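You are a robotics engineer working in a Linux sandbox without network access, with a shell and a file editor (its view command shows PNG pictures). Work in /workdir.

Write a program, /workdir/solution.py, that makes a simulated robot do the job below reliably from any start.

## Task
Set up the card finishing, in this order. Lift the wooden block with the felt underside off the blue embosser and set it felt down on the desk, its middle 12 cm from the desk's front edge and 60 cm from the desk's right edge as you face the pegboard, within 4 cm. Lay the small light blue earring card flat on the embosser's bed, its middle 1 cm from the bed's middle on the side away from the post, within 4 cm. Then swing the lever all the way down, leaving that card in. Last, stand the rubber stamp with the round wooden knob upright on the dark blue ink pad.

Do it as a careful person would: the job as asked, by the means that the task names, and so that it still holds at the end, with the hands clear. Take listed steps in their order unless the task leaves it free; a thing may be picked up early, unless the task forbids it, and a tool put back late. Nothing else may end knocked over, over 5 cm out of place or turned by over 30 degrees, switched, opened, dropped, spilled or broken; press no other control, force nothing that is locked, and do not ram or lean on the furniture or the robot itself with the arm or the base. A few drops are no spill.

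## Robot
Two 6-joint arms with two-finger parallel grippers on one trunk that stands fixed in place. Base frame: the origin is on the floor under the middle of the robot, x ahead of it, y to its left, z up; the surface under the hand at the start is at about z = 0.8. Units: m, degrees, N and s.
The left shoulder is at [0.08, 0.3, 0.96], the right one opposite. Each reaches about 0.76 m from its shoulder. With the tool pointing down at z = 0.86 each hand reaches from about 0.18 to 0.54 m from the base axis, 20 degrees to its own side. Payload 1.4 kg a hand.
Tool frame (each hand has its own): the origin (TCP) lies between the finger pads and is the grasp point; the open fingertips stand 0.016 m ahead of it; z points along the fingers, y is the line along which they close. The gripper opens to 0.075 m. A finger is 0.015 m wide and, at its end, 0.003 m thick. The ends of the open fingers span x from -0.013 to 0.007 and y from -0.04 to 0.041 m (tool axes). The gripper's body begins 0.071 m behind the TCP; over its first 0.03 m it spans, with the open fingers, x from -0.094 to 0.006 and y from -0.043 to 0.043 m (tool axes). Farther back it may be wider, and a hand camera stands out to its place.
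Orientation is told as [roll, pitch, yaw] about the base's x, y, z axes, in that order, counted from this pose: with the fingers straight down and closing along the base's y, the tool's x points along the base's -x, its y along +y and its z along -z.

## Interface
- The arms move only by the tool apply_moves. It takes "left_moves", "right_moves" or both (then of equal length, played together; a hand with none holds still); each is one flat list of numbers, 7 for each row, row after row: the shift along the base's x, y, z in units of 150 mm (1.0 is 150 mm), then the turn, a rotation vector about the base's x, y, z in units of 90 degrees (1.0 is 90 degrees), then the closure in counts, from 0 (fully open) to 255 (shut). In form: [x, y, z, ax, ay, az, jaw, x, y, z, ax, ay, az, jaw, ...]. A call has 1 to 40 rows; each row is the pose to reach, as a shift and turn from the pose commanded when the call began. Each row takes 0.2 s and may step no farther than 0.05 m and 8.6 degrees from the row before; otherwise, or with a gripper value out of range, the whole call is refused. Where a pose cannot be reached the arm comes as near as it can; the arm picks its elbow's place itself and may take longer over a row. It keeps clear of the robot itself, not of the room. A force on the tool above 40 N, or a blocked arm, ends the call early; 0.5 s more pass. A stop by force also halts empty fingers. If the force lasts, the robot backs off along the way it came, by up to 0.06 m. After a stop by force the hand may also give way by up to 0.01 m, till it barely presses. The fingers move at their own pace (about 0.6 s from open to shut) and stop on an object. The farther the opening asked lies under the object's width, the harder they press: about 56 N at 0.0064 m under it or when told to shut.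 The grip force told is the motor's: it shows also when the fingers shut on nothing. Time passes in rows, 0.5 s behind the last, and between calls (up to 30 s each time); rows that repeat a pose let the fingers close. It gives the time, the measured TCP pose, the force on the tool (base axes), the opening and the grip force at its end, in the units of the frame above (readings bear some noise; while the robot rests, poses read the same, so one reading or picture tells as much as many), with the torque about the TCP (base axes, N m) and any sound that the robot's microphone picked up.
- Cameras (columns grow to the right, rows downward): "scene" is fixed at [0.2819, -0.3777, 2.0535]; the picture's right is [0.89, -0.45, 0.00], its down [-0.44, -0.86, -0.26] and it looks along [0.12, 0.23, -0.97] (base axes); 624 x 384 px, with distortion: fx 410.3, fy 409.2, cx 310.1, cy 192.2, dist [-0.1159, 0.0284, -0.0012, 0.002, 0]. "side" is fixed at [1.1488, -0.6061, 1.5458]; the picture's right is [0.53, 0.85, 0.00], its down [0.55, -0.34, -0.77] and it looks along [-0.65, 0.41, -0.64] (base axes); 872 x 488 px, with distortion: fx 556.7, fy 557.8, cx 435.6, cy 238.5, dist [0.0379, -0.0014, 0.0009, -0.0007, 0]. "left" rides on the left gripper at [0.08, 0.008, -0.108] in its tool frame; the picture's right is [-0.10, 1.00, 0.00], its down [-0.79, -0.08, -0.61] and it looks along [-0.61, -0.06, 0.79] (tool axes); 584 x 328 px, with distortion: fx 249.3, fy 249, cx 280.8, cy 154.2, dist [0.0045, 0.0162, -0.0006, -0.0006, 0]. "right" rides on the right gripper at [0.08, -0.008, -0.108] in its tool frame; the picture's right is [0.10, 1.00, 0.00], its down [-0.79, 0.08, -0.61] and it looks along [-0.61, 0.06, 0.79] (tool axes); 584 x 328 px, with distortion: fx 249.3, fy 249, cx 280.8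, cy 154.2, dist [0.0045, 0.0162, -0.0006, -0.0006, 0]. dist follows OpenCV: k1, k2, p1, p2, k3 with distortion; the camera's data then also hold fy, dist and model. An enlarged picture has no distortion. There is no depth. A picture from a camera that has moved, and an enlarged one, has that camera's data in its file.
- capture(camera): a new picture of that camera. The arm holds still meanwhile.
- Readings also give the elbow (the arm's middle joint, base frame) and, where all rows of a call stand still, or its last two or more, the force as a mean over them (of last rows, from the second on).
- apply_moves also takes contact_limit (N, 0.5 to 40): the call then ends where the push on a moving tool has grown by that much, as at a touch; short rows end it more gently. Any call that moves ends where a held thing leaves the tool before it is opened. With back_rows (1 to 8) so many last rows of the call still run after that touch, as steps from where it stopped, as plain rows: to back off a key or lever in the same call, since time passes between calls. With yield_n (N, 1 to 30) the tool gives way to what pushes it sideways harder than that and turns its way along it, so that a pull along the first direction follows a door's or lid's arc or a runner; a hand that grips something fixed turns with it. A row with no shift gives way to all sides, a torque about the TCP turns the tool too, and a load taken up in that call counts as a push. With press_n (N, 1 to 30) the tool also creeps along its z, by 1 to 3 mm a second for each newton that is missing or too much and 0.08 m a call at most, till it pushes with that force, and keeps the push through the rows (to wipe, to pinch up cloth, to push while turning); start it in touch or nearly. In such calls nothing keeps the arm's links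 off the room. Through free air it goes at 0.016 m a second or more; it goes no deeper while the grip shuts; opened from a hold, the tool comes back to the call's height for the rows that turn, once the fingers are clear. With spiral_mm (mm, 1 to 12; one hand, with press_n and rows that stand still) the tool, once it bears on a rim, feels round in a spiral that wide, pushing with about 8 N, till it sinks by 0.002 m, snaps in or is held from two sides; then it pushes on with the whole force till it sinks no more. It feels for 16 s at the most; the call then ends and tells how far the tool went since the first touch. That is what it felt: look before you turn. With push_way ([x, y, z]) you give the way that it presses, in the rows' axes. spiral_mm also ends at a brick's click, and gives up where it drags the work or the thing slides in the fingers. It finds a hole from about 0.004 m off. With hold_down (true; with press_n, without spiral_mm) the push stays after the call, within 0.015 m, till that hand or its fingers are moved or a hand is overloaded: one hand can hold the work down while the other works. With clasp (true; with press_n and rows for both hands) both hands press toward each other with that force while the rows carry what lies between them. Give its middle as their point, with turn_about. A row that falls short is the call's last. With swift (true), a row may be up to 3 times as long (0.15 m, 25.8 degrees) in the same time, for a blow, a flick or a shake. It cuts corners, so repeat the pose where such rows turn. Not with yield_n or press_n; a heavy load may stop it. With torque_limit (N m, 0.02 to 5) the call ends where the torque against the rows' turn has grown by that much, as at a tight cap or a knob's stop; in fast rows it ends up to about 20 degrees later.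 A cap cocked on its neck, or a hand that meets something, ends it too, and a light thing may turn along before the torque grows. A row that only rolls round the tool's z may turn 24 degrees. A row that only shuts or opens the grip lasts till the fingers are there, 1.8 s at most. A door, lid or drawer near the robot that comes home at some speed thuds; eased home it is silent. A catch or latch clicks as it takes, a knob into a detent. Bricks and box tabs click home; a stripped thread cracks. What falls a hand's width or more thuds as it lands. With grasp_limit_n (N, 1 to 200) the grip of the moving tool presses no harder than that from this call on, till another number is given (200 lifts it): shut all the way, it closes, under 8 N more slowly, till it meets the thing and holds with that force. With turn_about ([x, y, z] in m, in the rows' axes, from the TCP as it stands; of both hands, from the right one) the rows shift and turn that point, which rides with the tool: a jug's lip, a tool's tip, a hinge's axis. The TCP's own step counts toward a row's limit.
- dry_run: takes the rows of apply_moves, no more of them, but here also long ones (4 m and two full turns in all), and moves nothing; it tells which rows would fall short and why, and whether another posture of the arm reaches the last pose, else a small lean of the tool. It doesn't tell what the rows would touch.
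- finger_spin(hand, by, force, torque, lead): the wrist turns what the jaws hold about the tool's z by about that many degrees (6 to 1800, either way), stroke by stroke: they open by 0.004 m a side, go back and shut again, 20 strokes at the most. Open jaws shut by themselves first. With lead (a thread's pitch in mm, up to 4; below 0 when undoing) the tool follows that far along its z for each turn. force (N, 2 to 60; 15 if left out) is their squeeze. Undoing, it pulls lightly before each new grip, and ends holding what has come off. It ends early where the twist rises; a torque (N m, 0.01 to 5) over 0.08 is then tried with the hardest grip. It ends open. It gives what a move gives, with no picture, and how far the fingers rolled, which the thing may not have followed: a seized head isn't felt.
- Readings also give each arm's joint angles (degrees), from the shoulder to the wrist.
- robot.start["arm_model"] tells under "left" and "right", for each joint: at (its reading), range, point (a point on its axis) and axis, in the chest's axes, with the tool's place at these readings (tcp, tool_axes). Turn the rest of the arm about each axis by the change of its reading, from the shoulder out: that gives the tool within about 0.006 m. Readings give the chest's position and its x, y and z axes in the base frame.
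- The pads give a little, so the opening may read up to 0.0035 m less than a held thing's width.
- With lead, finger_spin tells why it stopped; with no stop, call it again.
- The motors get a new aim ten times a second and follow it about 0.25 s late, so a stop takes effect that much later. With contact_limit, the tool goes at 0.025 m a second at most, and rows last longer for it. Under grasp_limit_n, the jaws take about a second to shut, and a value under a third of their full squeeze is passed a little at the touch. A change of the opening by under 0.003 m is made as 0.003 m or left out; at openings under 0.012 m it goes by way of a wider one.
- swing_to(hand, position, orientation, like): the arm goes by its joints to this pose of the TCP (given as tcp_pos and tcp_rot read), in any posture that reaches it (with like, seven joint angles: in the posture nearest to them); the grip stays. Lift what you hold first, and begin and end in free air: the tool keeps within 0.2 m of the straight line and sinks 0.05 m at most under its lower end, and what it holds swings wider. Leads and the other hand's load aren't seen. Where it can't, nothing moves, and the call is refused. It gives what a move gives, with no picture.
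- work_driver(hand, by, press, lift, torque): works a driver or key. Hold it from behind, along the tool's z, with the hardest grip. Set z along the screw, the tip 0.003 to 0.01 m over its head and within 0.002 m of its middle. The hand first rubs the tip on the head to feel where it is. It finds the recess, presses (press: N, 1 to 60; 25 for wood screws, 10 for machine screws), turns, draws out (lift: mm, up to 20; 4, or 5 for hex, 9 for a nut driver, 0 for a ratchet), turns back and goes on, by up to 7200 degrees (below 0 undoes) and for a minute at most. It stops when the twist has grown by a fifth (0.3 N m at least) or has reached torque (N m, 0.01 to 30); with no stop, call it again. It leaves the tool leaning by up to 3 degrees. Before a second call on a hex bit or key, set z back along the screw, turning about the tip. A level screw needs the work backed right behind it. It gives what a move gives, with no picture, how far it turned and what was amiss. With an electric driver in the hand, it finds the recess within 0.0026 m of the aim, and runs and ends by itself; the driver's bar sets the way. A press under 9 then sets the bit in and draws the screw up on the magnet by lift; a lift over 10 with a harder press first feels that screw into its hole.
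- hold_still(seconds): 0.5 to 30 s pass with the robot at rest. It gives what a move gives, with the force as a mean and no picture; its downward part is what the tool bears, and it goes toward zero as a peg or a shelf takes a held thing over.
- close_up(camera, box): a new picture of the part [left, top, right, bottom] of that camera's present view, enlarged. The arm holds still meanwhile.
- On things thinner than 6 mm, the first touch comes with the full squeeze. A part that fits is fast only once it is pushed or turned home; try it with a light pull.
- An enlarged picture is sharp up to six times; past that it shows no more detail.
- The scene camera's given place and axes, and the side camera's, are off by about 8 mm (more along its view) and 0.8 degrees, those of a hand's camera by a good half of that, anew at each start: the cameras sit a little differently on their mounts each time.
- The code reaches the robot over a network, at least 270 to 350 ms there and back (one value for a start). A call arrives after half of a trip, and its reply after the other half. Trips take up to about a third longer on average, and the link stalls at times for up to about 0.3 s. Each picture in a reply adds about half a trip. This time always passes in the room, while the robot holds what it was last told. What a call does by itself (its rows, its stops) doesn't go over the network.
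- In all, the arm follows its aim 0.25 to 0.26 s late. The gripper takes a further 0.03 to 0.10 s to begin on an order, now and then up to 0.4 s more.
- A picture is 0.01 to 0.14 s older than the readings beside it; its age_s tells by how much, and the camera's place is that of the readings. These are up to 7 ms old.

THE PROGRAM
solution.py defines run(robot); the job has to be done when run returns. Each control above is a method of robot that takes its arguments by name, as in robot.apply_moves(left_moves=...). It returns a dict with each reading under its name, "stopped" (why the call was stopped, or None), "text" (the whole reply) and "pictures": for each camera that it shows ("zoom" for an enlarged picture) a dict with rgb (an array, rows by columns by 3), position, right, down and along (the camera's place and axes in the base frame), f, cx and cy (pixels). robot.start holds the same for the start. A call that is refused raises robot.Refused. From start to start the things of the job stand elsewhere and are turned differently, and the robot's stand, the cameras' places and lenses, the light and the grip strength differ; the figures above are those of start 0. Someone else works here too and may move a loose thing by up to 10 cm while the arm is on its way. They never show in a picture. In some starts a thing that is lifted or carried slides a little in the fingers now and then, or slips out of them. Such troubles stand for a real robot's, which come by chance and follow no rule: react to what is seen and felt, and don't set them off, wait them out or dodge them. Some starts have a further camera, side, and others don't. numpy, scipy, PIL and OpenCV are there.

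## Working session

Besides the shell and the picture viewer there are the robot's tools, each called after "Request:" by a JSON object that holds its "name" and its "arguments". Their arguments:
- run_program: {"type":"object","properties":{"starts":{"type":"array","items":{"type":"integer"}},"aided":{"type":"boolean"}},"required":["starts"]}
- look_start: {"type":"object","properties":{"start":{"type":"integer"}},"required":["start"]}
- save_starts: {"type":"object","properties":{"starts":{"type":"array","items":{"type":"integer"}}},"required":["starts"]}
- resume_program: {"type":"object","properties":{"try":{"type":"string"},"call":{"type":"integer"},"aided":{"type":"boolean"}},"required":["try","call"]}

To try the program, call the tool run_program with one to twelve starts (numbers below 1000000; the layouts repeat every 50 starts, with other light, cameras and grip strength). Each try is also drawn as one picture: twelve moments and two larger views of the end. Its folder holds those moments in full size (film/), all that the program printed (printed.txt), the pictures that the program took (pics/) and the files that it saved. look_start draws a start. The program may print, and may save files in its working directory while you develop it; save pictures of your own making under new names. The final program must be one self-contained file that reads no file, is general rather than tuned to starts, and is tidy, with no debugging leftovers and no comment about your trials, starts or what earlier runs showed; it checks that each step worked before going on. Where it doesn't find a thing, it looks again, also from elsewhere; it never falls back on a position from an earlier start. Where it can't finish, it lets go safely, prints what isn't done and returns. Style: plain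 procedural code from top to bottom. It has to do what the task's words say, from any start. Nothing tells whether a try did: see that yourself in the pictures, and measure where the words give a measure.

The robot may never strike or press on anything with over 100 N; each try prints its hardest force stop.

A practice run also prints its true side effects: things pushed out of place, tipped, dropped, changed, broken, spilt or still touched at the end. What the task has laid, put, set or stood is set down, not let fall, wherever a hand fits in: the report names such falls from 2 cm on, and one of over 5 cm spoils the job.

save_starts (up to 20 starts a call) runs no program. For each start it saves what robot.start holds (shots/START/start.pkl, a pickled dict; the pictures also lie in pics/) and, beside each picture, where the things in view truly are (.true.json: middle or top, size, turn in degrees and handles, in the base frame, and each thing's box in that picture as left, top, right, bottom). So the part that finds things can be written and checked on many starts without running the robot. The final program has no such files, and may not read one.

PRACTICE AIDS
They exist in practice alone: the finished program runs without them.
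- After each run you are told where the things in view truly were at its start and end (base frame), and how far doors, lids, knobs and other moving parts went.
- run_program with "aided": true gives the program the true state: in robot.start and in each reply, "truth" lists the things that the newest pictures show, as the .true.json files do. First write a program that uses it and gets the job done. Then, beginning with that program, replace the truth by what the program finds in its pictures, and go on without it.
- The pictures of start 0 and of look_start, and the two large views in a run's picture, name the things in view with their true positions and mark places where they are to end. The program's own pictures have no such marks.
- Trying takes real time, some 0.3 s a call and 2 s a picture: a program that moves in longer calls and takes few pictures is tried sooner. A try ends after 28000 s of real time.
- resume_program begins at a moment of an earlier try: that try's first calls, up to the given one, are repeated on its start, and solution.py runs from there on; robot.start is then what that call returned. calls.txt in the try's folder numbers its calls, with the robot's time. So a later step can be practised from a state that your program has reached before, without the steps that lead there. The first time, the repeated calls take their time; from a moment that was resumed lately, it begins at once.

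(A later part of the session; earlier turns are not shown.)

```bash
cd /workdir; ls; wc -l src/*; cat build.sh; cat src/a_head.py
```

```text
build.sh
dev
pics
runs
shots
solution.py
src
start0
  123 src/a_head.py
  250 src/b_motion.py
  307 src/c_vision.py
  617 src/d_task.py
 1297 total
#!/bin/bash
cd /workdir; cat src/a_head.py src/b_motion.py src/c_vision.py src/d_task.py > solution.py
if [ "$1" != final ]; then cat dev/wrap.py >> solution.py; echo "$1" >> solution.py; fi
python3 -c "import ast;ast.parse(open('solution.py').read())"
"""Card finishing: block off the embosser, card in, lever down, stamp onto the ink pad.

The fixed camera gives the layout. The arms are soft and their readings are off by
up to some centimetres, so each grasp and push is aimed with that hand's own camera.
Lengths are in metres and angles in degrees.
"""
import contextlib
import itertools

import cv2
import numpy as np
from scipy.optimize import least_squares
from scipy.spatial.transform import Rotation

DESK_Z = 0.8
UP = np.array([0.0, 0.0, 1.0])
TIP = np.array([0.0, 0.0, 0.016])      # the fingertips in the tool frame
OPEN = 0.075

robot = None
now = {}        # the latest readings
aim = {}        # per hand: the commanded position and orientation
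jaw = {}        # per hand: the commanded opening
origin = {}     # per hand that holds something: the pose at which that can be put back
white = {}      # per camera: the logarithm of the desk's colour
mount = {}      # per hand: how far its camera sits from the given place (tool frame)
world = {}      # where the desk's edges and the things were last seen


# ---------------------------------------------------------------- geometry

def turn(vector):
    """Rotation matrix of a rotation vector."""
    return cv2.Rodrigues(np.radians(np.asarray(vector, float)))[0]


def turn_vector(matrix):
    return Rotation.from_matrix(matrix).as_rotvec(degrees=True)


def heading(yaw):
    return np.array([np.cos(np.radians(yaw)), np.sin(np.radians(yaw)), 0.0])


def half_turn(angle):
    """The same line's angle between -90 and 90."""
    return (angle + 90) % 180 - 90


def apart(a, b):
    """Horizontal distance."""
    return float(np.hypot(a[0] - b[0], a[1] - b[1]))


def at_height(point, z):
    return np.array([point[0], point[1], z])


def placed(thing, points):
    """Points of a thing's own frame in the base frame."""
    return thing['at'] + points @ turn([0, 0, thing['yaw']]).T


def pose(hand):
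    """Measured position and orientation of the tool."""
    rot = Rotation.from_euler('xyz', now[hand + '_tcp_rot'], degrees=True).as_matrix()
    return np.array(now[hand + '_tcp_pos']), rot @ np.diag([-1.0, 1.0, -1.0])


def down(yaw, lean=0):
    """Fingers down and leaning toward yaw; the camera looks that way too."""
    return turn([0, 0, yaw]) @ turn([0, -lean, 0]) @ np.diag([-1.0, 1.0, -1.0])


def sideways(yaw, dip):
    """Fingers toward yaw, dipping below the level, one above the other; the camera is on their left."""
    return down(yaw, 90 - dip) @ turn([0, 0, 90])


def rounded_box(size, centre, radius=0.0, pitch=0.0):
    """Points that span a box with rounded edges."""
    corners = np.array(list(itertools.product((-1, 1), repeat=3))) * (np.array(size) / 2 - radius)
    if radius:
        ways = np.array([w for w in itertools.product(range(-2, 3), repeat=3) if any(w)], float)
        ways /= np.linalg.norm(ways, axis=1, keepdims=True)
        corners = (corners[:, None] + radius * ways).reshape(-1, 3)
    return np.unique(corners.round(5), axis=0) @ turn([0, pitch, 0]).T + centre


# The embosser's frame: origin under the middle of its plate, x toward the post.
BED_Z = 0.012
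PIVOT = np.array([0.051, 0.0, 0.030])
HANDLE = rounded_box((0.033, 0.030, 0.0105), (-0.004, 0, 0.1215), 0.0035, 49)
RIDGE = HANDLE[HANDLE[:, 2].argmax()] * [1, 0, 1]
CARD_SPOT = np.array([-0.015, 0.0, BED_Z])      # 1 cm from the bed's middle, away from the post

# Each thing as convex parts with their colours, standing on z = 0, long side along x.
SHAPES = {
    'card': [('light blue', rounded_box((0.060, 0.045, 0.001), (0, 0, 0.0005)))],
    'block': [('wood', rounded_box((0.070, 0.040, 0.023), (0, 0, 0.0225), 0.004))],
    'pad': [('dark blue', rounded_box((0.085, 0.060, 0.014), (0, 0, 0.007), 0.002))],
    'stamp': [('wood', rounded_box((0.058, 0.029, 0.011), (0, 0, 0.013), 0.002)),
              ('wood', rounded_box((0.030, 0.030, 0.030), (0, 0, 0.063), 0.015)),
              ('wood', rounded_box((0.014, 0.014, 0.050), (0, 0, 0.038), 0.007))],
    'embosser': [('blue', rounded_box((0.130, 0.144, BED_Z), (0, 0, BED_Z / 2), 0.002)),
                 ('black', HANDLE)],
}

# A finger's cross sections: z, its reach along -x, its thickness (tool frame).
FINGER = [(0.016, -0.006, 0.003), (0.0, -0.017, 0.007), (-0.033, -0.044, 0.022), (-0.06, -0.095, 0.03)]

# The room that each thing takes: boxes by their low and high corners, in its own frame.
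BOXES = {
    'embosser': [((-0.065, -0.072, 0), (0.065, 0.072, BED_Z)), ((0.005, -0.02, 0.03), (0.065, 0.02, 0.09)),
                 ((-0.02, -0.016, 0.09), (0.04, 0.016, 0.138))],
    'card': [((-0.03, -0.023, 0), (0.03, 0.023, 0.001))],
    'block': [((-0.035, -0.02, 0), (0.035, 0.02, 0.034))],
    'pad': [((-0.043, -0.03, 0), (0.043, 0.03, 0.015))],
    'stamp': [((-0.031, -0.016, 0), (0.031, 0.016, 0.02)), ((-0.015, -0.015, 0.02), (0.015, 0.015, 0.078))],
}
OBSTACLES = ['embosser', 'block', 'pad', 'stamp']
```

```bash
cd /workdir; cat src/b_motion.py
```

```text
# ---------------------------------------------------------------- the arms

STIFFNESS = np.array([60, 85, 1, 80, 10.5, 10, 10])         # N m a radian
FRICTION = np.array([0.2, 0.8, 0, 0.5, 0.3, 0.3, 0.5])      # how far each joint trails its command
WELL_BENT = 35      # with a straighter elbow, the joints' friction reads as a great force


def call(control, **arguments):
    reply = getattr(robot, control)(**arguments)
    now.update(reply)
    return reply


def joints(hand):
    return np.array(now[hand + '_joint angles'], float)


def chain(hand, angles):
    """The tool's position and orientation at these joint angles, and each joint's axis and a point on it."""
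    model = robot.start['arm_model'][hand]
    rot, origin = np.transpose(robot.start['chest axes']), np.array(robot.start['chest position'])
    axes, points = [], []
    for axis, point, change in zip(np.array(model['axis']), np.array(model['point']), angles - model['at']):
        axes.append(rot @ axis)
        points.append(origin + rot @ point)
        step = turn(axis * change)
        origin, rot = origin + rot @ (point - step @ point), rot @ step
    return origin + rot @ model['tcp'], rot @ np.transpose(model['tool_axes']), np.array(axes), np.array(points)


def solve(hand, position, rot):
    """Joint angles for a pose, and the least room that a joint has left.

    Where the pose is out of reach, the angles come as near as they can and the room is -1.
    """
    model = robot.start['arm_model'][hand]
    low, high = np.array(model['range'], float).T
    low[3] = 20
    angles = np.array([bearing(hand, position) * np.sign(model['axis'][0][2]), 30, 0, 90, 30, 90, 0], float)
    for _ in range(60):
        reached, turned, axes, points = chain(hand, angles)
        miss = np.r_[position - reached, 0.2 * np.radians(turn_vector(rot @ turned.T))]
        if np.linalg.norm(miss) < 1e-4:
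            return angles, np.minimum(angles - low, high - angles)[high > low].min()
        jacobian = np.c_[np.cross(axes, reached - points), 0.2 * axes].T
        jacobian *= np.where(miss @ jacobian > 0, angles < high, angles > low)      # without joints at their limits
        damping = (1e-5 + 0.2 * miss @ miss) * np.eye(6)
        step = np.degrees(jacobian.T @ np.linalg.solve(jacobian @ jacobian.T + damping, miss))
        angles = np.clip(angles + step * 25 / max(25, np.abs(step).max()), low, high)
    return angles, -1


def drawn_in(hand, position, rot):
    """Joint angles for a pose in free air, which is drawn toward the shoulder till the elbow is well bent."""
    for distance in np.arange(0, 0.15, 0.005):
        angles = solve(hand, position - distance * heading(bearing(hand, position)), rot)[0]
        if angles[3] > WELL_BENT:
            break
    return angles


def shoulder(hand):
    return np.add(robot.start['chest position'], robot.start['arm_model'][hand]['point'][0])


def bearing(hand, point):
    """The direction from the shoulder to a point."""
    x, y = point[:2] - shoulder(hand)[:2]
    return np.degrees(np.arctan2(y, x))


def play(hand, path, hold=3, **options):
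    """Sends the tool along a list of poses and keeps track of the commanded pose."""
    path = list(path) + [path[-1]] * hold
    closure = round(255 * (1 - jaw[hand] / OPEN))
    while path:
        position, rot = aim[hand]
        rows = []
        while path and len(rows) < 40 and np.linalg.norm(turn_vector(path[0][1] @ rot.T)) < 160:
            aim[hand] = path.pop(0)
            rows.append([*(aim[hand][0] - position) / 0.15, *turn_vector(aim[hand][1] @ rot.T) / 90, closure])
        try:
            reply = call('apply_moves', **{hand + '_moves': [float(v) for row in rows for v in row]}, **options)
        except robot.Refused:
            aim[hand] = position, rot
            raise
        if reply['stopped']:
            aim[hand] = pose(hand)
            if 'left the tool' in reply['stopped']:
                origin.pop(hand, None)
            raise RuntimeError(reply['stopped'])
        if 'out of reach' in reply['text']:
            raise RuntimeError('the arm fell short of a pose')


def eased(count):
    return (1 - np.cos(np.pi * np.arange(1, count + 1) / count)) / 2


def line(hand, position, rot, step):
    """Rows from the commanded pose straight to another, gently started and ended."""
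    start, start_rot = aim[hand]
    rotation = turn_vector(rot @ start_rot.T)
    count = int(1.6 * max(np.linalg.norm(position - start) / step, np.linalg.norm(rotation) / 8)) + 1
    return [(start + share * (position - start), turn(share * rotation) @ start_rot) for share in eased(count)]


def move(hand, position, rot, step=0.03, within=None):
    """Goes straight to a pose, leading each joint by its friction; with within, till the reading is that near."""
    goal, room = solve(hand, position, rot)
    if room == -1:
        raise RuntimeError('a pose is out of reach')
    for attempt in range(4):
        way = np.sign(goal - joints(hand)) * (np.abs(goal - joints(hand)) > 0.12)
        lead = way * FRICTION
        if attempt:
            trail = solve(hand, *aim[hand])[0] - joints(hand)
            lead = np.where(way == 0, trail, way * np.maximum(FRICTION, way * trail))
        play(hand, line(hand, *chain(hand, goal + lead)[:2], step))
        if within is None or np.linalg.norm(pose(hand)[0] - position) < within:
            return


def swing(hand, position, rot):
    """A long move through free air by the joints, never dipping under the straight line."""
    start, (goal, room) = solve(hand, *aim[hand])[0], solve(hand, position, rot)
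    if room == -1:
        raise RuntimeError('a pose is out of reach')
    for count in itertools.count(3, 2):
        path = [aim[hand]]
        for share in eased(count):
            point, turned = chain(hand, start + share * (goal - start))[:2]
            path.append((at_height(point, max(point[2], (1 - share) * aim[hand][0][2] + share * position[2])), turned))
        if all(np.linalg.norm(b[0] - a[0]) < 0.045 and np.linalg.norm(turn_vector(b[1] @ a[1].T)) < 8.3
               for a, b in zip(path, path[1:])):
            return play(hand, path[1:])


def reset_aim(hand):
    """Pressing and stops shift the commanded pose by an unknown amount; this makes it the measured pose."""
    measured = pose(hand)
    call('swing_to', hand=hand, position=now[hand + '_tcp_pos'], orientation=now[hand + '_tcp_rot'],
         like=now[hand + '_joint angles'])
    aim[hand] = measured


def grip(hand, opening, force=200):
    jaw[hand] = opening
    play(hand, [aim[hand]], hold=0, grasp_limit_n=force)


def holds(hand, width):
    return abs(now[hand + '_finger_gap'] - width) < 0.007 and now[hand + '_gripper_force'] > 4


def set_down(hand, position, rot):
    """Lowers what the hand holds till it stands, then takes the push off."""
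    for depth in (0.01, 0.02, 0.03, 0.04):
        move(hand, position - depth * UP, rot, step=0.005)
        if pose(hand)[0][2] > position[2] - depth + 0.006:
            return play(hand, line(hand, *pose(hand), 0.005))
    raise RuntimeError('nothing took the weight')


def box_distance(points, names):
    """Distance of points from the named things, below 0 inside them."""
    least = np.full(points.shape[:-1], 1.0)
    for name in names:
        if world.get(name):
            local = (points - world[name]['at']) @ turn([0, 0, world[name]['yaw']])
            for low, high in BOXES[name]:
                out = np.maximum(low - local, local - high)
                least = np.minimum(least, np.linalg.norm(np.maximum(out, 0), axis=-1) + np.minimum(out.max(axis=-1), 0))
    return least


def hand_points(opening):
    """Points all over the fingers, the gripper's body and its camera, in the tool frame."""
    heights, backs, thicknesses = np.array(FINGER)[::-1].T
    points = [(x, side * (opening / 2 + y), z) for z in np.linspace(-0.06, 0.005, 6) for side in (-1, 1)
              for x in np.linspace(np.interp(z, heights, backs), 0.006, 4)
              for y in (0, np.interp(z, heights, thicknesses))]
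    points += itertools.product(np.linspace(-0.094, 0.006, 6), np.linspace(-0.05, 0.05, 6), (-0.07, -0.1))
    points += itertools.product(np.linspace(0.03, 0.105, 4), (-0.025, 0, 0.025), (-0.097, -0.135))
    return np.array(points)


def fits(hand, points, rot, opening, avoid, back=0.08):
    """Whether the hand reaches the points in this orientation, also from farther back, clear of the named things."""
    stations = [point - distance * rot[:, 2] for point in points for distance in (0, back)]
    return (all(box_distance(station + hand_points(opening) @ rot.T, avoid).min() > 0.006 for station in stations)
            and all(room > 5 and angles[3] > WELL_BENT for angles, room in (solve(hand, at, rot) for at in stations)))


def choose(hand, points, orientations, opening, avoid, back=0.08):
    for rot in orientations:
        if fits(hand, points, rot, opening, avoid, back):
            return rot
    raise RuntimeError('no way to get the hand there')


def rise(hand, height):
    """Draws the hand back along its fingers, then up, as well as it can reach."""
    position, rot = pose(hand)
    back = position - rot[:, 2] * min(0.06, (height - position[2]) / max(-rot[2, 2], 0.1))
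    for point in (back, at_height(back, height)):
        if pose(hand)[0][2] < height - 0.01:
            play(hand, line(hand, *chain(hand, drawn_in(hand, point, rot))[:2], 0.025))


def travel(hand, position, rot):
    """Gets the empty hand to a pose above the desk, over whatever stands in the way."""
    body = hand_points(OPEN)
    here = pose(hand)
    low = min(here[0][2], position[2])
    for height in (low, max(low, DESK_Z + 0.12), max(low, DESK_Z + 0.2)):
        raised = [drawn_in(hand, at_height(p, max(p[2], height)), r) for p, r in (here, (position, rot))]
        angles = [joints(hand), *raised, solve(hand, position, rot)[0]]
        swept = np.array([point + body @ turned.T for a, b in zip(angles, angles[1:])
                          for point, turned, _, _ in (chain(hand, a + s * (b - a)) for s in np.linspace(0, 1, 12))])
        if swept[12:24, :, 2].min() > DESK_Z + 0.02 and box_distance(swept[12:24], OBSTACLES).min() > 0.03:
            break
    for station in angles[1:]:
        if np.abs(station - joints(hand)).max() > 3 or station is angles[-1]:
            swing(hand, *chain(hand, station)[:2])


def park(hand):
    """Takes the arm beside the robot, out of the fixed camera's way."""
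    yaw = 80 * np.sign(shoulder(hand)[1])
    place = at_height(shoulder(hand) + 0.3 * heading(yaw), DESK_Z + 0.2)
    if apart(pose(hand)[0], place) > 0.03:
        rise(hand, DESK_Z + 0.13)
        travel(hand, place, down(yaw, 10))


def way_round(start, goal, avoid, margin):
    """The point to head for on the desk so as to get from start to goal past the named things."""
    edge = front_x(start[1])
    vias = [at_height((edge + x, y), DESK_Z) for x in np.arange(0.045, 0.27, 0.01)
            for y in np.arange(min(start[1], goal[1]) - 0.08, max(start[1], goal[1]) + 0.08, 0.01)]
    vias = np.array([at_height(goal, DESK_Z)] + [via for via in vias if apart(via, start) > 0.03])
    cost = 0.02 * (np.arange(len(vias)) > 0)
    for end in (start, goal):
        legs = at_height(end, DESK_Z) - vias
        crowding = np.maximum(margin - box_distance(vias + np.linspace(0, 1, 40)[:, None, None] * legs, avoid), 0)
        cost += np.linalg.norm(legs, axis=1) * (1 + 400 * crowding.mean(axis=0))
    return at_height(vias[cost.argmin()], goal[2])
```

```bash
cd /workdir; cat src/c_vision.py
```

```text
# ---------------------------------------------------------------- pictures

def project(picture, points):
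    """Pixels of points in the base frame; far outside the picture where they can't be seen."""
    axes = np.array([picture['right'], picture['down'], picture['along']])
    local = (points - np.array(picture['position'])) @ axes.T
    depth = np.maximum(local[..., 2], 1e-3)
    x, y = np.clip(local[..., 0] / depth, -2, 2), np.clip(local[..., 1] / depth, -2, 2)
    k1, k2, p1, p2, k3 = picture.get('dist', np.zeros(5))
    r2 = x * x + y * y
    radial = np.where(r2 < 2.2, 1 + r2 * (k1 + r2 * (k2 + r2 * k3)), 3)
    u = x * radial + 2 * p1 * x * y + p2 * (r2 + 2 * x * x)
    v = y * radial + 2 * p2 * x * y + p1 * (r2 + 2 * y * y)
    return np.stack([picture['f'] * u + picture['cx'],
                     picture.get('fy', picture['f']) * v + picture['cy']], axis=-1)


def sample(image, pixels):
    return cv2.remap(image, pixels.astype(np.float32), None, cv2.INTER_LINEAR)


def fill(shape, outlines):
    """Mask of the convex hulls of some sets of pixels."""
    mask = np.zeros(shape[:2], np.uint8)
    for pixels in outlines:
        hull = cv2.convexHull(np.round(pixels * 16).astype(np.int32))
        cv2.fillConvexPoly(mask, hull, 1, shift=4)
    return mask


def ramp(value, zero, one):
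    return np.clip((value - zero) / (one - zero), 0, 1)


def desk_colour(rgb):
    """The desk is the brightest large area of a picture."""
    image = cv2.GaussianBlur(rgb.astype(np.float32), (0, 0), 1.0)
    grey = image.mean(axis=2)
    bright = grey >= np.percentile(grey, 75)
    usable = (grey > 0.75 * np.percentile(grey, 85)) & (image.max(axis=2) < 250)
    colour = np.median(np.log(image[usable if usable.sum() > 500 else bright] + 8), axis=0)
    return colour - colour.mean() + np.log(np.median(grey[bright]) + 8)


def finger_parts(hand, sections):
    """The two fingers as they stand now, in the tool frame."""
    half = max(now[hand + '_finger_gap'], 0) / 2
    return [np.array([(x, side * (half + y), z) for z, back, thickness in sections
                      for x in (0.006, back) for y in (0, thickness)]) for side in (-1, 1)]


def measure_mount(picture, hand):
    """Where the hand's camera really sits, from where it sees the two fingertips."""
    grid = np.array(list(itertools.product(np.arange(-22, 22.5, 0.5), repeat=2)))
    position, rot = pose(hand)
    shifts = []
    for finger in finger_parts(hand, FINGER[:2]):
        points, normals, _ = outline_points(picture, [('black', finger)], lambda p: position + p @ rot.T)
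        pixels = project(picture, position + points @ rot.T)
        near_tip = pixels[:, 1] < pixels[:, 1].min() + 22
        pixels, normals = pixels[near_tip] + grid[:, None], 1.5 * normals[near_tip]
        contrast = sample(picture['tone'], pixels + normals) / (sample(picture['tone'], pixels - normals) + 0.1)
        score = np.tanh(np.log(contrast.mean(axis=2) + 0.01) / 0.25).mean(axis=1)
        if score.max() < 0.5:
            return None
        shifts.append(grid[score.argmax()])
    if np.abs(shifts[0] - shifts[1]).max() > 12:
        return None
    tips = position + np.array([part.mean(axis=0) for part in finger_parts(hand, FINGER[:2])]) @ rot.T
    target = project(picture, tips) + shifts
    return least_squares(lambda d: np.r_[(project(picture, tips - rot @ d) - target).ravel(), d / 0.006],
                         np.zeros(3), x_scale=0.001).x


def read_colours(picture, camera):
    """Adds to a picture how well each pixel matches each colour, and which pixels show the room."""
    picture = dict(picture, camera=camera)
    image = cv2.GaussianBlur(picture['rgb'].astype(np.float32), (0, 0), 0.9)
    red, green, blue = np.moveaxis(np.log(image + 8) - white[camera].astype(np.float32), 2, 0)
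    light = picture['light'] = (red + green + blue) / 3
    picture['tone'] = np.sqrt(image)
    bluish = ramp(blue - red, -0.08, 0.25) * ramp(blue - red, 1.0, 0.8) * (image[..., 0] < 248)
    picture['light blue'] = bluish * ramp(light, -1.5, -1.2)
    picture['blue'] = np.maximum(ramp(blue - red, -0.05, 0.08) * ramp(light, -0.25, -0.5),
                                 0.7 * ramp(blue - red, -0.3, -0.15) * ramp(light, -0.9, -1.2))
    picture['dark blue'] = bluish * ramp(light, -0.2, -0.5) * ramp(blue - green, 0.06, 0.18)
    picture['wood'] = (ramp(red - blue, 0.15, 0.38) * ramp(green - blue, 0.06, 0.17)
                       * ramp(red - green - 0.16 * (red - blue), -0.02, 0.02))
    picture['black'] = ramp(light, -0.6, -1.0) * ramp(green - red, 0.12, 0.04) * ramp(red - blue, 0.4, 0.25)
    picture['free'] = np.ones(light.shape, np.float32)
    if camera in ('left', 'right'):
        if mount.get(camera) is None and now[camera + '_finger_gap'] > 0.03:
            mount[camera] = measure_mount(picture, camera)
        picture['tcp'], rot = pose(camera)
        if mount.get(camera) is not None:
            picture['position'] = picture['position'] + rot @ mount[camera]
        fingers = fill(light.shape, [project(picture, picture['tcp'] + part @ rot.T)
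                                     for part in finger_parts(camera, FINGER)])
        fingers[int(0.72 * len(fingers)):] = 1
        picture['free'] -= cv2.dilate(fingers, np.ones((9, 9), np.uint8))
    return picture


def top_view(picture, image, xs, ys, z):
    """An image as seen from above on the level z; rows go along x and columns along y."""
    x, y = np.meshgrid(xs, ys, indexing='ij')
    return sample(image, project(picture, np.dstack([x, y, np.full(x.shape, z)])))


def search(picture, name, near, reach, yaws):
    """Best place and turn of a thing's outline around a point, and its score from 0 to 1."""
    colour = SHAPES[name][0][0]
    parts = [points for part_colour, points in SHAPES[name] if part_colour == colour]
    cell, eye = 0.002, np.array(picture['position'])
    level = near[2] + parts[0][:, 2].max()
    templates = []
    for yaw in yaws:
        rays = [near + points @ turn([0, 0, yaw]).T - eye for points in parts]
        templates.append([(eye + ray * ((level - eye[2]) / np.minimum(ray[:, 2:], -0.02)) - near)[:, 1::-1] / cell
                          for ray in rays])
    half = int(min(max(np.abs(part).max() for template in templates for part in template), 90)) + 6
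    steps = (np.ones(2) * reach / cell).astype(int)
    xs, ys = (near[i] + cell * np.arange(-half - steps[i], half + steps[i] + 1) for i in (0, 1))
    match = np.maximum(picture[colour], picture['wood'] * 0.8 * (name == 'embosser'))
    view = top_view(picture, (match - 0.5) * picture['free'], xs, ys, level)
    best = (-1, near, 0)
    for yaw, template in zip(yaws, templates):
        inside = fill((2 * half + 1,) * 2, [part + half for part in template])
        ring = cv2.dilate(inside, np.ones((9, 9), np.uint8)) - inside
        kernel = (inside / inside.sum() - ring / max(ring.sum(), 1)).astype(np.float32)
        _, score, _, (column, row) = cv2.minMaxLoc(cv2.matchTemplate(view, kernel, cv2.TM_CCORR))
        if score > best[0]:
            best = (score, near + cell * np.array([row - steps[0], column - steps[1], 0]), yaw)
    return best


def outline_points(picture, parts, place):
    """Points along the visible outline of the parts: in the thing's frame, their outward ways, their colours."""
    hulls = []
    for _, points in parts:
        pixels = project(picture, place(points)).astype(np.float32)
        order = cv2.convexHull(pixels, returnPoints=False).ravel()
        hulls.append((points[order], pixels[order]))
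    points, normals, colours = [], [], []
    for index, (corners, pixels) in enumerate(hulls):
        sides = np.roll(pixels, -1, axis=0) - pixels
        lengths = np.linalg.norm(sides, axis=1)
        ends = np.cumsum(lengths)
        for distance in (np.arange(64) + 0.5) / 64 * ends[-1]:
            i = np.searchsorted(ends, distance)
            share = 1 - (ends[i] - distance) / lengths[i]
            pixel = tuple(map(float, pixels[i] + share * sides[i]))
            if all(cv2.pointPolygonTest(other, pixel, True) < -2 for _, other in hulls[index + 1:]) and all(
                    cv2.pointPolygonTest(other, pixel, True) < -2
                    for (colour, _), (_, other) in zip(parts, hulls[:index]) if colour == parts[index][0]):
                points.append(corners[i] + share * (corners[(i + 1) % len(corners)] - corners[i]))
                normals.append(np.array([sides[i, 1], -sides[i, 0]]) / lengths[i])
                colours.append(parts[index][0])
    return np.array(points), np.array(normals), np.array(colours)


def fit(picture, parts, start, yaw, height_doubt, slack):
    """Fits a thing's outline to the picture's edges.

    A hand's camera is also allowed a tilt about the tool, so that the result is
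    the thing's true offset from the tool, added to the tool's reading.
    """
    centre = picture.get('tcp', start)
    doubt = np.array([1, 1, height_doubt, 90, 3.5, 3.5, 0.6] if 'tcp' in picture
                     else [1, 1, 1e-4, 90, 0.01, 0.01, 1.0])
    first = np.r_[start, yaw, 0, 0, 0]

    def place(points, state):
        return centre + (state[:3] + points @ turn([0, 0, state[3]]).T - centre) @ turn([*state[4:6], 0]).T

    state = first
    per_metre = picture['f'] / np.linalg.norm(start - picture['position'])
    for window in [w for w in (0.03, 0.02, 0.014, 0.009, 0.006, 0.004, 0.0025, 0.0025) if w <= slack]:
        points, normals, colours = outline_points(picture, parts, lambda p: place(p, state))
        pixels = project(picture, place(points, state))
        span = max(3, int(window * per_metre))
        steps = np.arange(-span - 3, span + 4)
        across = pixels[:, None] + steps[:, None] * normals[:, None]
        tone = sample(picture['tone'], across)
        match = sum(sample(picture[c], across) * (colours == c)[:, None] for c in set(colours))
        free = sample(picture['free'], across)
        drop = np.clip(match[:, :-6] - match[:, 6:], 0, 1) * (free[:, :-6] * free[:, 6:] > 0.99)
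        edge = np.linalg.norm(tone[:, 4:-2] - tone[:, 2:-4], axis=2)
        strength = drop * np.sqrt(edge) * np.exp(-0.5 * (steps[3:-3] / span) ** 2)
        peak = strength.argmax(axis=1)
        good = drop[np.arange(len(peak)), peak] > 0.3
        if good.sum() < 12:
            return None
        weight = edge ** 3 * (np.abs(np.arange(2 * span + 1) - peak[:, None]) <= 2) + 1e-9
        edges = pixels + normals * ((weight * steps[3:-3]).sum(axis=1) / weight.sum(axis=1))[:, None]

        def misses(trial):
            return ((project(picture, place(points, trial)) - edges) * normals).sum(axis=1)[good] + trial[6]

        def cost(trial):
            miss = misses(trial) / (span / 3)
            return np.r_[0.6 * np.sign(miss) * np.sqrt(np.log1p(miss ** 2)), (trial - first) / doubt]

        state = least_squares(cost, state, x_scale=[1e-3] * 3 + [1] * 4, max_nfev=12).x
    agreeing = np.sum(np.abs(misses(state)) < max(1.5, 0.0012 * per_metre))
    visible = max(np.sum(free[:, span + 3] > 0.99), 1)
    return dict(at=state[:3], yaw=state[3], tilt=state[4:6], bias=state[6],
                agree=agreeing / visible, visible=visible / len(points))


def locate(picture, name, near, reach, height_doubt=0.008):
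    """The thing's place ('at', under its middle) and 'yaw' in a picture, or None."""
    yaws = np.arange(-40, 41, 5) if name == 'embosser' else np.arange(-90, 90, 7.5)
    score, start, yaw = search(picture, name, np.asarray(near, float), reach, yaws)
    if apart(start, near) > 0.02:
        score, start, yaw = search(picture, name, start, 0.02, yaws)
    starts = [(start, yaw + quarter) for quarter in ((0, 90) if name in ('card', 'pad') else (0,)) if score > 0.25]
    if world.get(name) and apart(world[name]['at'], near) < 0.01:
        starts.append((near, world[name]['yaw']))
    slacks = (0.009, 0.03) if name == 'embosser' and 'tcp' in picture else (0.009,)
    fits = [fit(picture, SHAPES[name], *start, height_doubt, slack) for start in starts for slack in slacks]
    fits = [found for found in fits if found and found['agree'] > 0.55 and found['visible'] > 0.4]
    return max(fits, key=lambda found: found['agree'] * found['visible'], default=None)


def locate_tilted(picture, name, near):
    """Finds a thing close to a hand that leans much more than its readings tell."""
    fits = []
    for tilt in itertools.product((-5, 0, 5), repeat=2):
        found = locate(levelled(picture, tilt), name, near, 0.05)
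        if found:
            fits.append(dict(found, tilt=found['tilt'] + tilt))
    return max(fits, key=lambda found: found['agree'] * found['visible'], default=None)


def without(picture, *names):
    """The picture with some known things masked out."""
    outlines = [project(picture, placed(world[name], 1.1 * rounded_box(np.subtract(high, low), np.add(low, high) / 2)))
                for name in names if world.get(name) for low, high in BOXES[name]]
    return dict(picture, free=picture['free'] * (1 - fill(picture['free'].shape, outlines)))


def unhidden(picture, name):
    """The picture without what may hide a thing or be taken for it."""
    if name == 'pad':
        wood = cv2.dilate((picture['wood'] > 0.5).astype(np.uint8), np.ones((3, 3), np.uint8))
        picture = dict(picture, free=picture['free'] * (1 - wood))
    return without(picture, *{'card': ['embosser', 'pad'], 'pad': ['embosser'], 'stamp': ['block']}.get(name, []))


def levelled(picture, tilt):
    """A hand's picture with a tilt about the tool taken out."""
    back = turn([*tilt, 0]).T
    return dict(picture, position=picture['tcp'] + back @ (picture['position'] - picture['tcp']),
                **{axis: back @ picture[axis] for axis in ('right', 'down', 'along')})


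def card_on_plate(picture, embosser):
    """The card as a sharp light rectangle on the embosser's glossy plate, or None."""
    picture, steps = levelled(picture, embosser['tilt']), np.arange(-0.12, 0.12, 0.001)
    best = (0.55, None)
    for yaw in range(0, 180, 5):
        grid = placed(embosser, BED_Z * UP) + steps[:, None, None] * heading(yaw) + steps[:, None] * heading(yaw + 90)
        pixels = project(picture, grid)
        light, score = sample(picture['light'], pixels), 0
        for axis, half, side in ((0, 30, (45, 1)), (1, 22, (1, 60))):
            rise = cv2.blur(np.tanh((np.roll(light, -2, axis) - np.roll(light, 2, axis)) / 0.2), side)
            score = score + (np.roll(rise, half, axis) - np.roll(rise, -half, axis)) / 4
        score *= cv2.blur(sample(picture['light blue'], pixels), (45, 60)) > 0.3
        score *= np.abs((grid - embosser['at']) @ turn([0, 0, embosser['yaw']])).max(axis=2) < 0.06
        if score.max() > best[0]:
            best = (score.max(), dict(at=grid.reshape(-1, 3)[score.argmax()], yaw=yaw, score=score.max()))
    return best[1]


def desk_edge(picture, start, way, length, reach):
    """The desk's straight edge near a line, which has the desk on its left.

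    Gives a point of the edge and its direction, or None.
    """
    along, across = np.arange(0, length, 0.004), np.arange(-reach, reach, 0.001)
    inward = np.cross(UP, way)
    pixels = project(picture, start + along[:, None, None] * way + across[:, None] * inward)
    light, free = sample(picture['light'], pixels), sample(picture['free'], pixels) > 0.99
    rise = np.zeros(light.shape)
    rise[:, 4:-4] = np.tanh((light[:, 8:] - light[:, :-8]) / 0.7) * (free[:, 8:] & free[:, :-8])
    rise *= np.roll(light, -8, axis=1) > -0.9
    rows, best = np.arange(len(along))[:, None], (0, None)
    for slope in np.arange(-0.1, 0.1, 0.002 / length):
        columns = np.arange(len(across)) + np.round(slope * (along - length / 2) / 0.001).astype(int)[:, None]
        columns = columns.clip(0, len(across) - 1)
        total = rise[rows, columns].sum(axis=0)
        if total.max() > best[0]:
            best = (total.max(), columns[:, total.argmax()])
    if best[0] < 12:
        return None
    columns = (best[1][:, None] + np.arange(-5, 6)).clip(1, len(across) - 2)
    shine = np.exp(light)
    steepness = np.maximum(shine[rows, columns + 1] - shine[rows, columns - 1], 1e-6) ** 3
    offsets = (steepness * across[columns]).sum(axis=1) / steepness.sum(axis=1)
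    good = rise[rows[:, 0], best[1]] > 0.4
    middle = along[good].mean()
    offset, slope = least_squares(lambda line: (line[0] + line[1] * (along - middle) - offsets)[good],
                                  [np.median(offsets[good]), 0], loss='soft_l1', f_scale=0.001).x
    return start + middle * way + offset * inward, (way + slope * inward) / np.hypot(1, slope)
```

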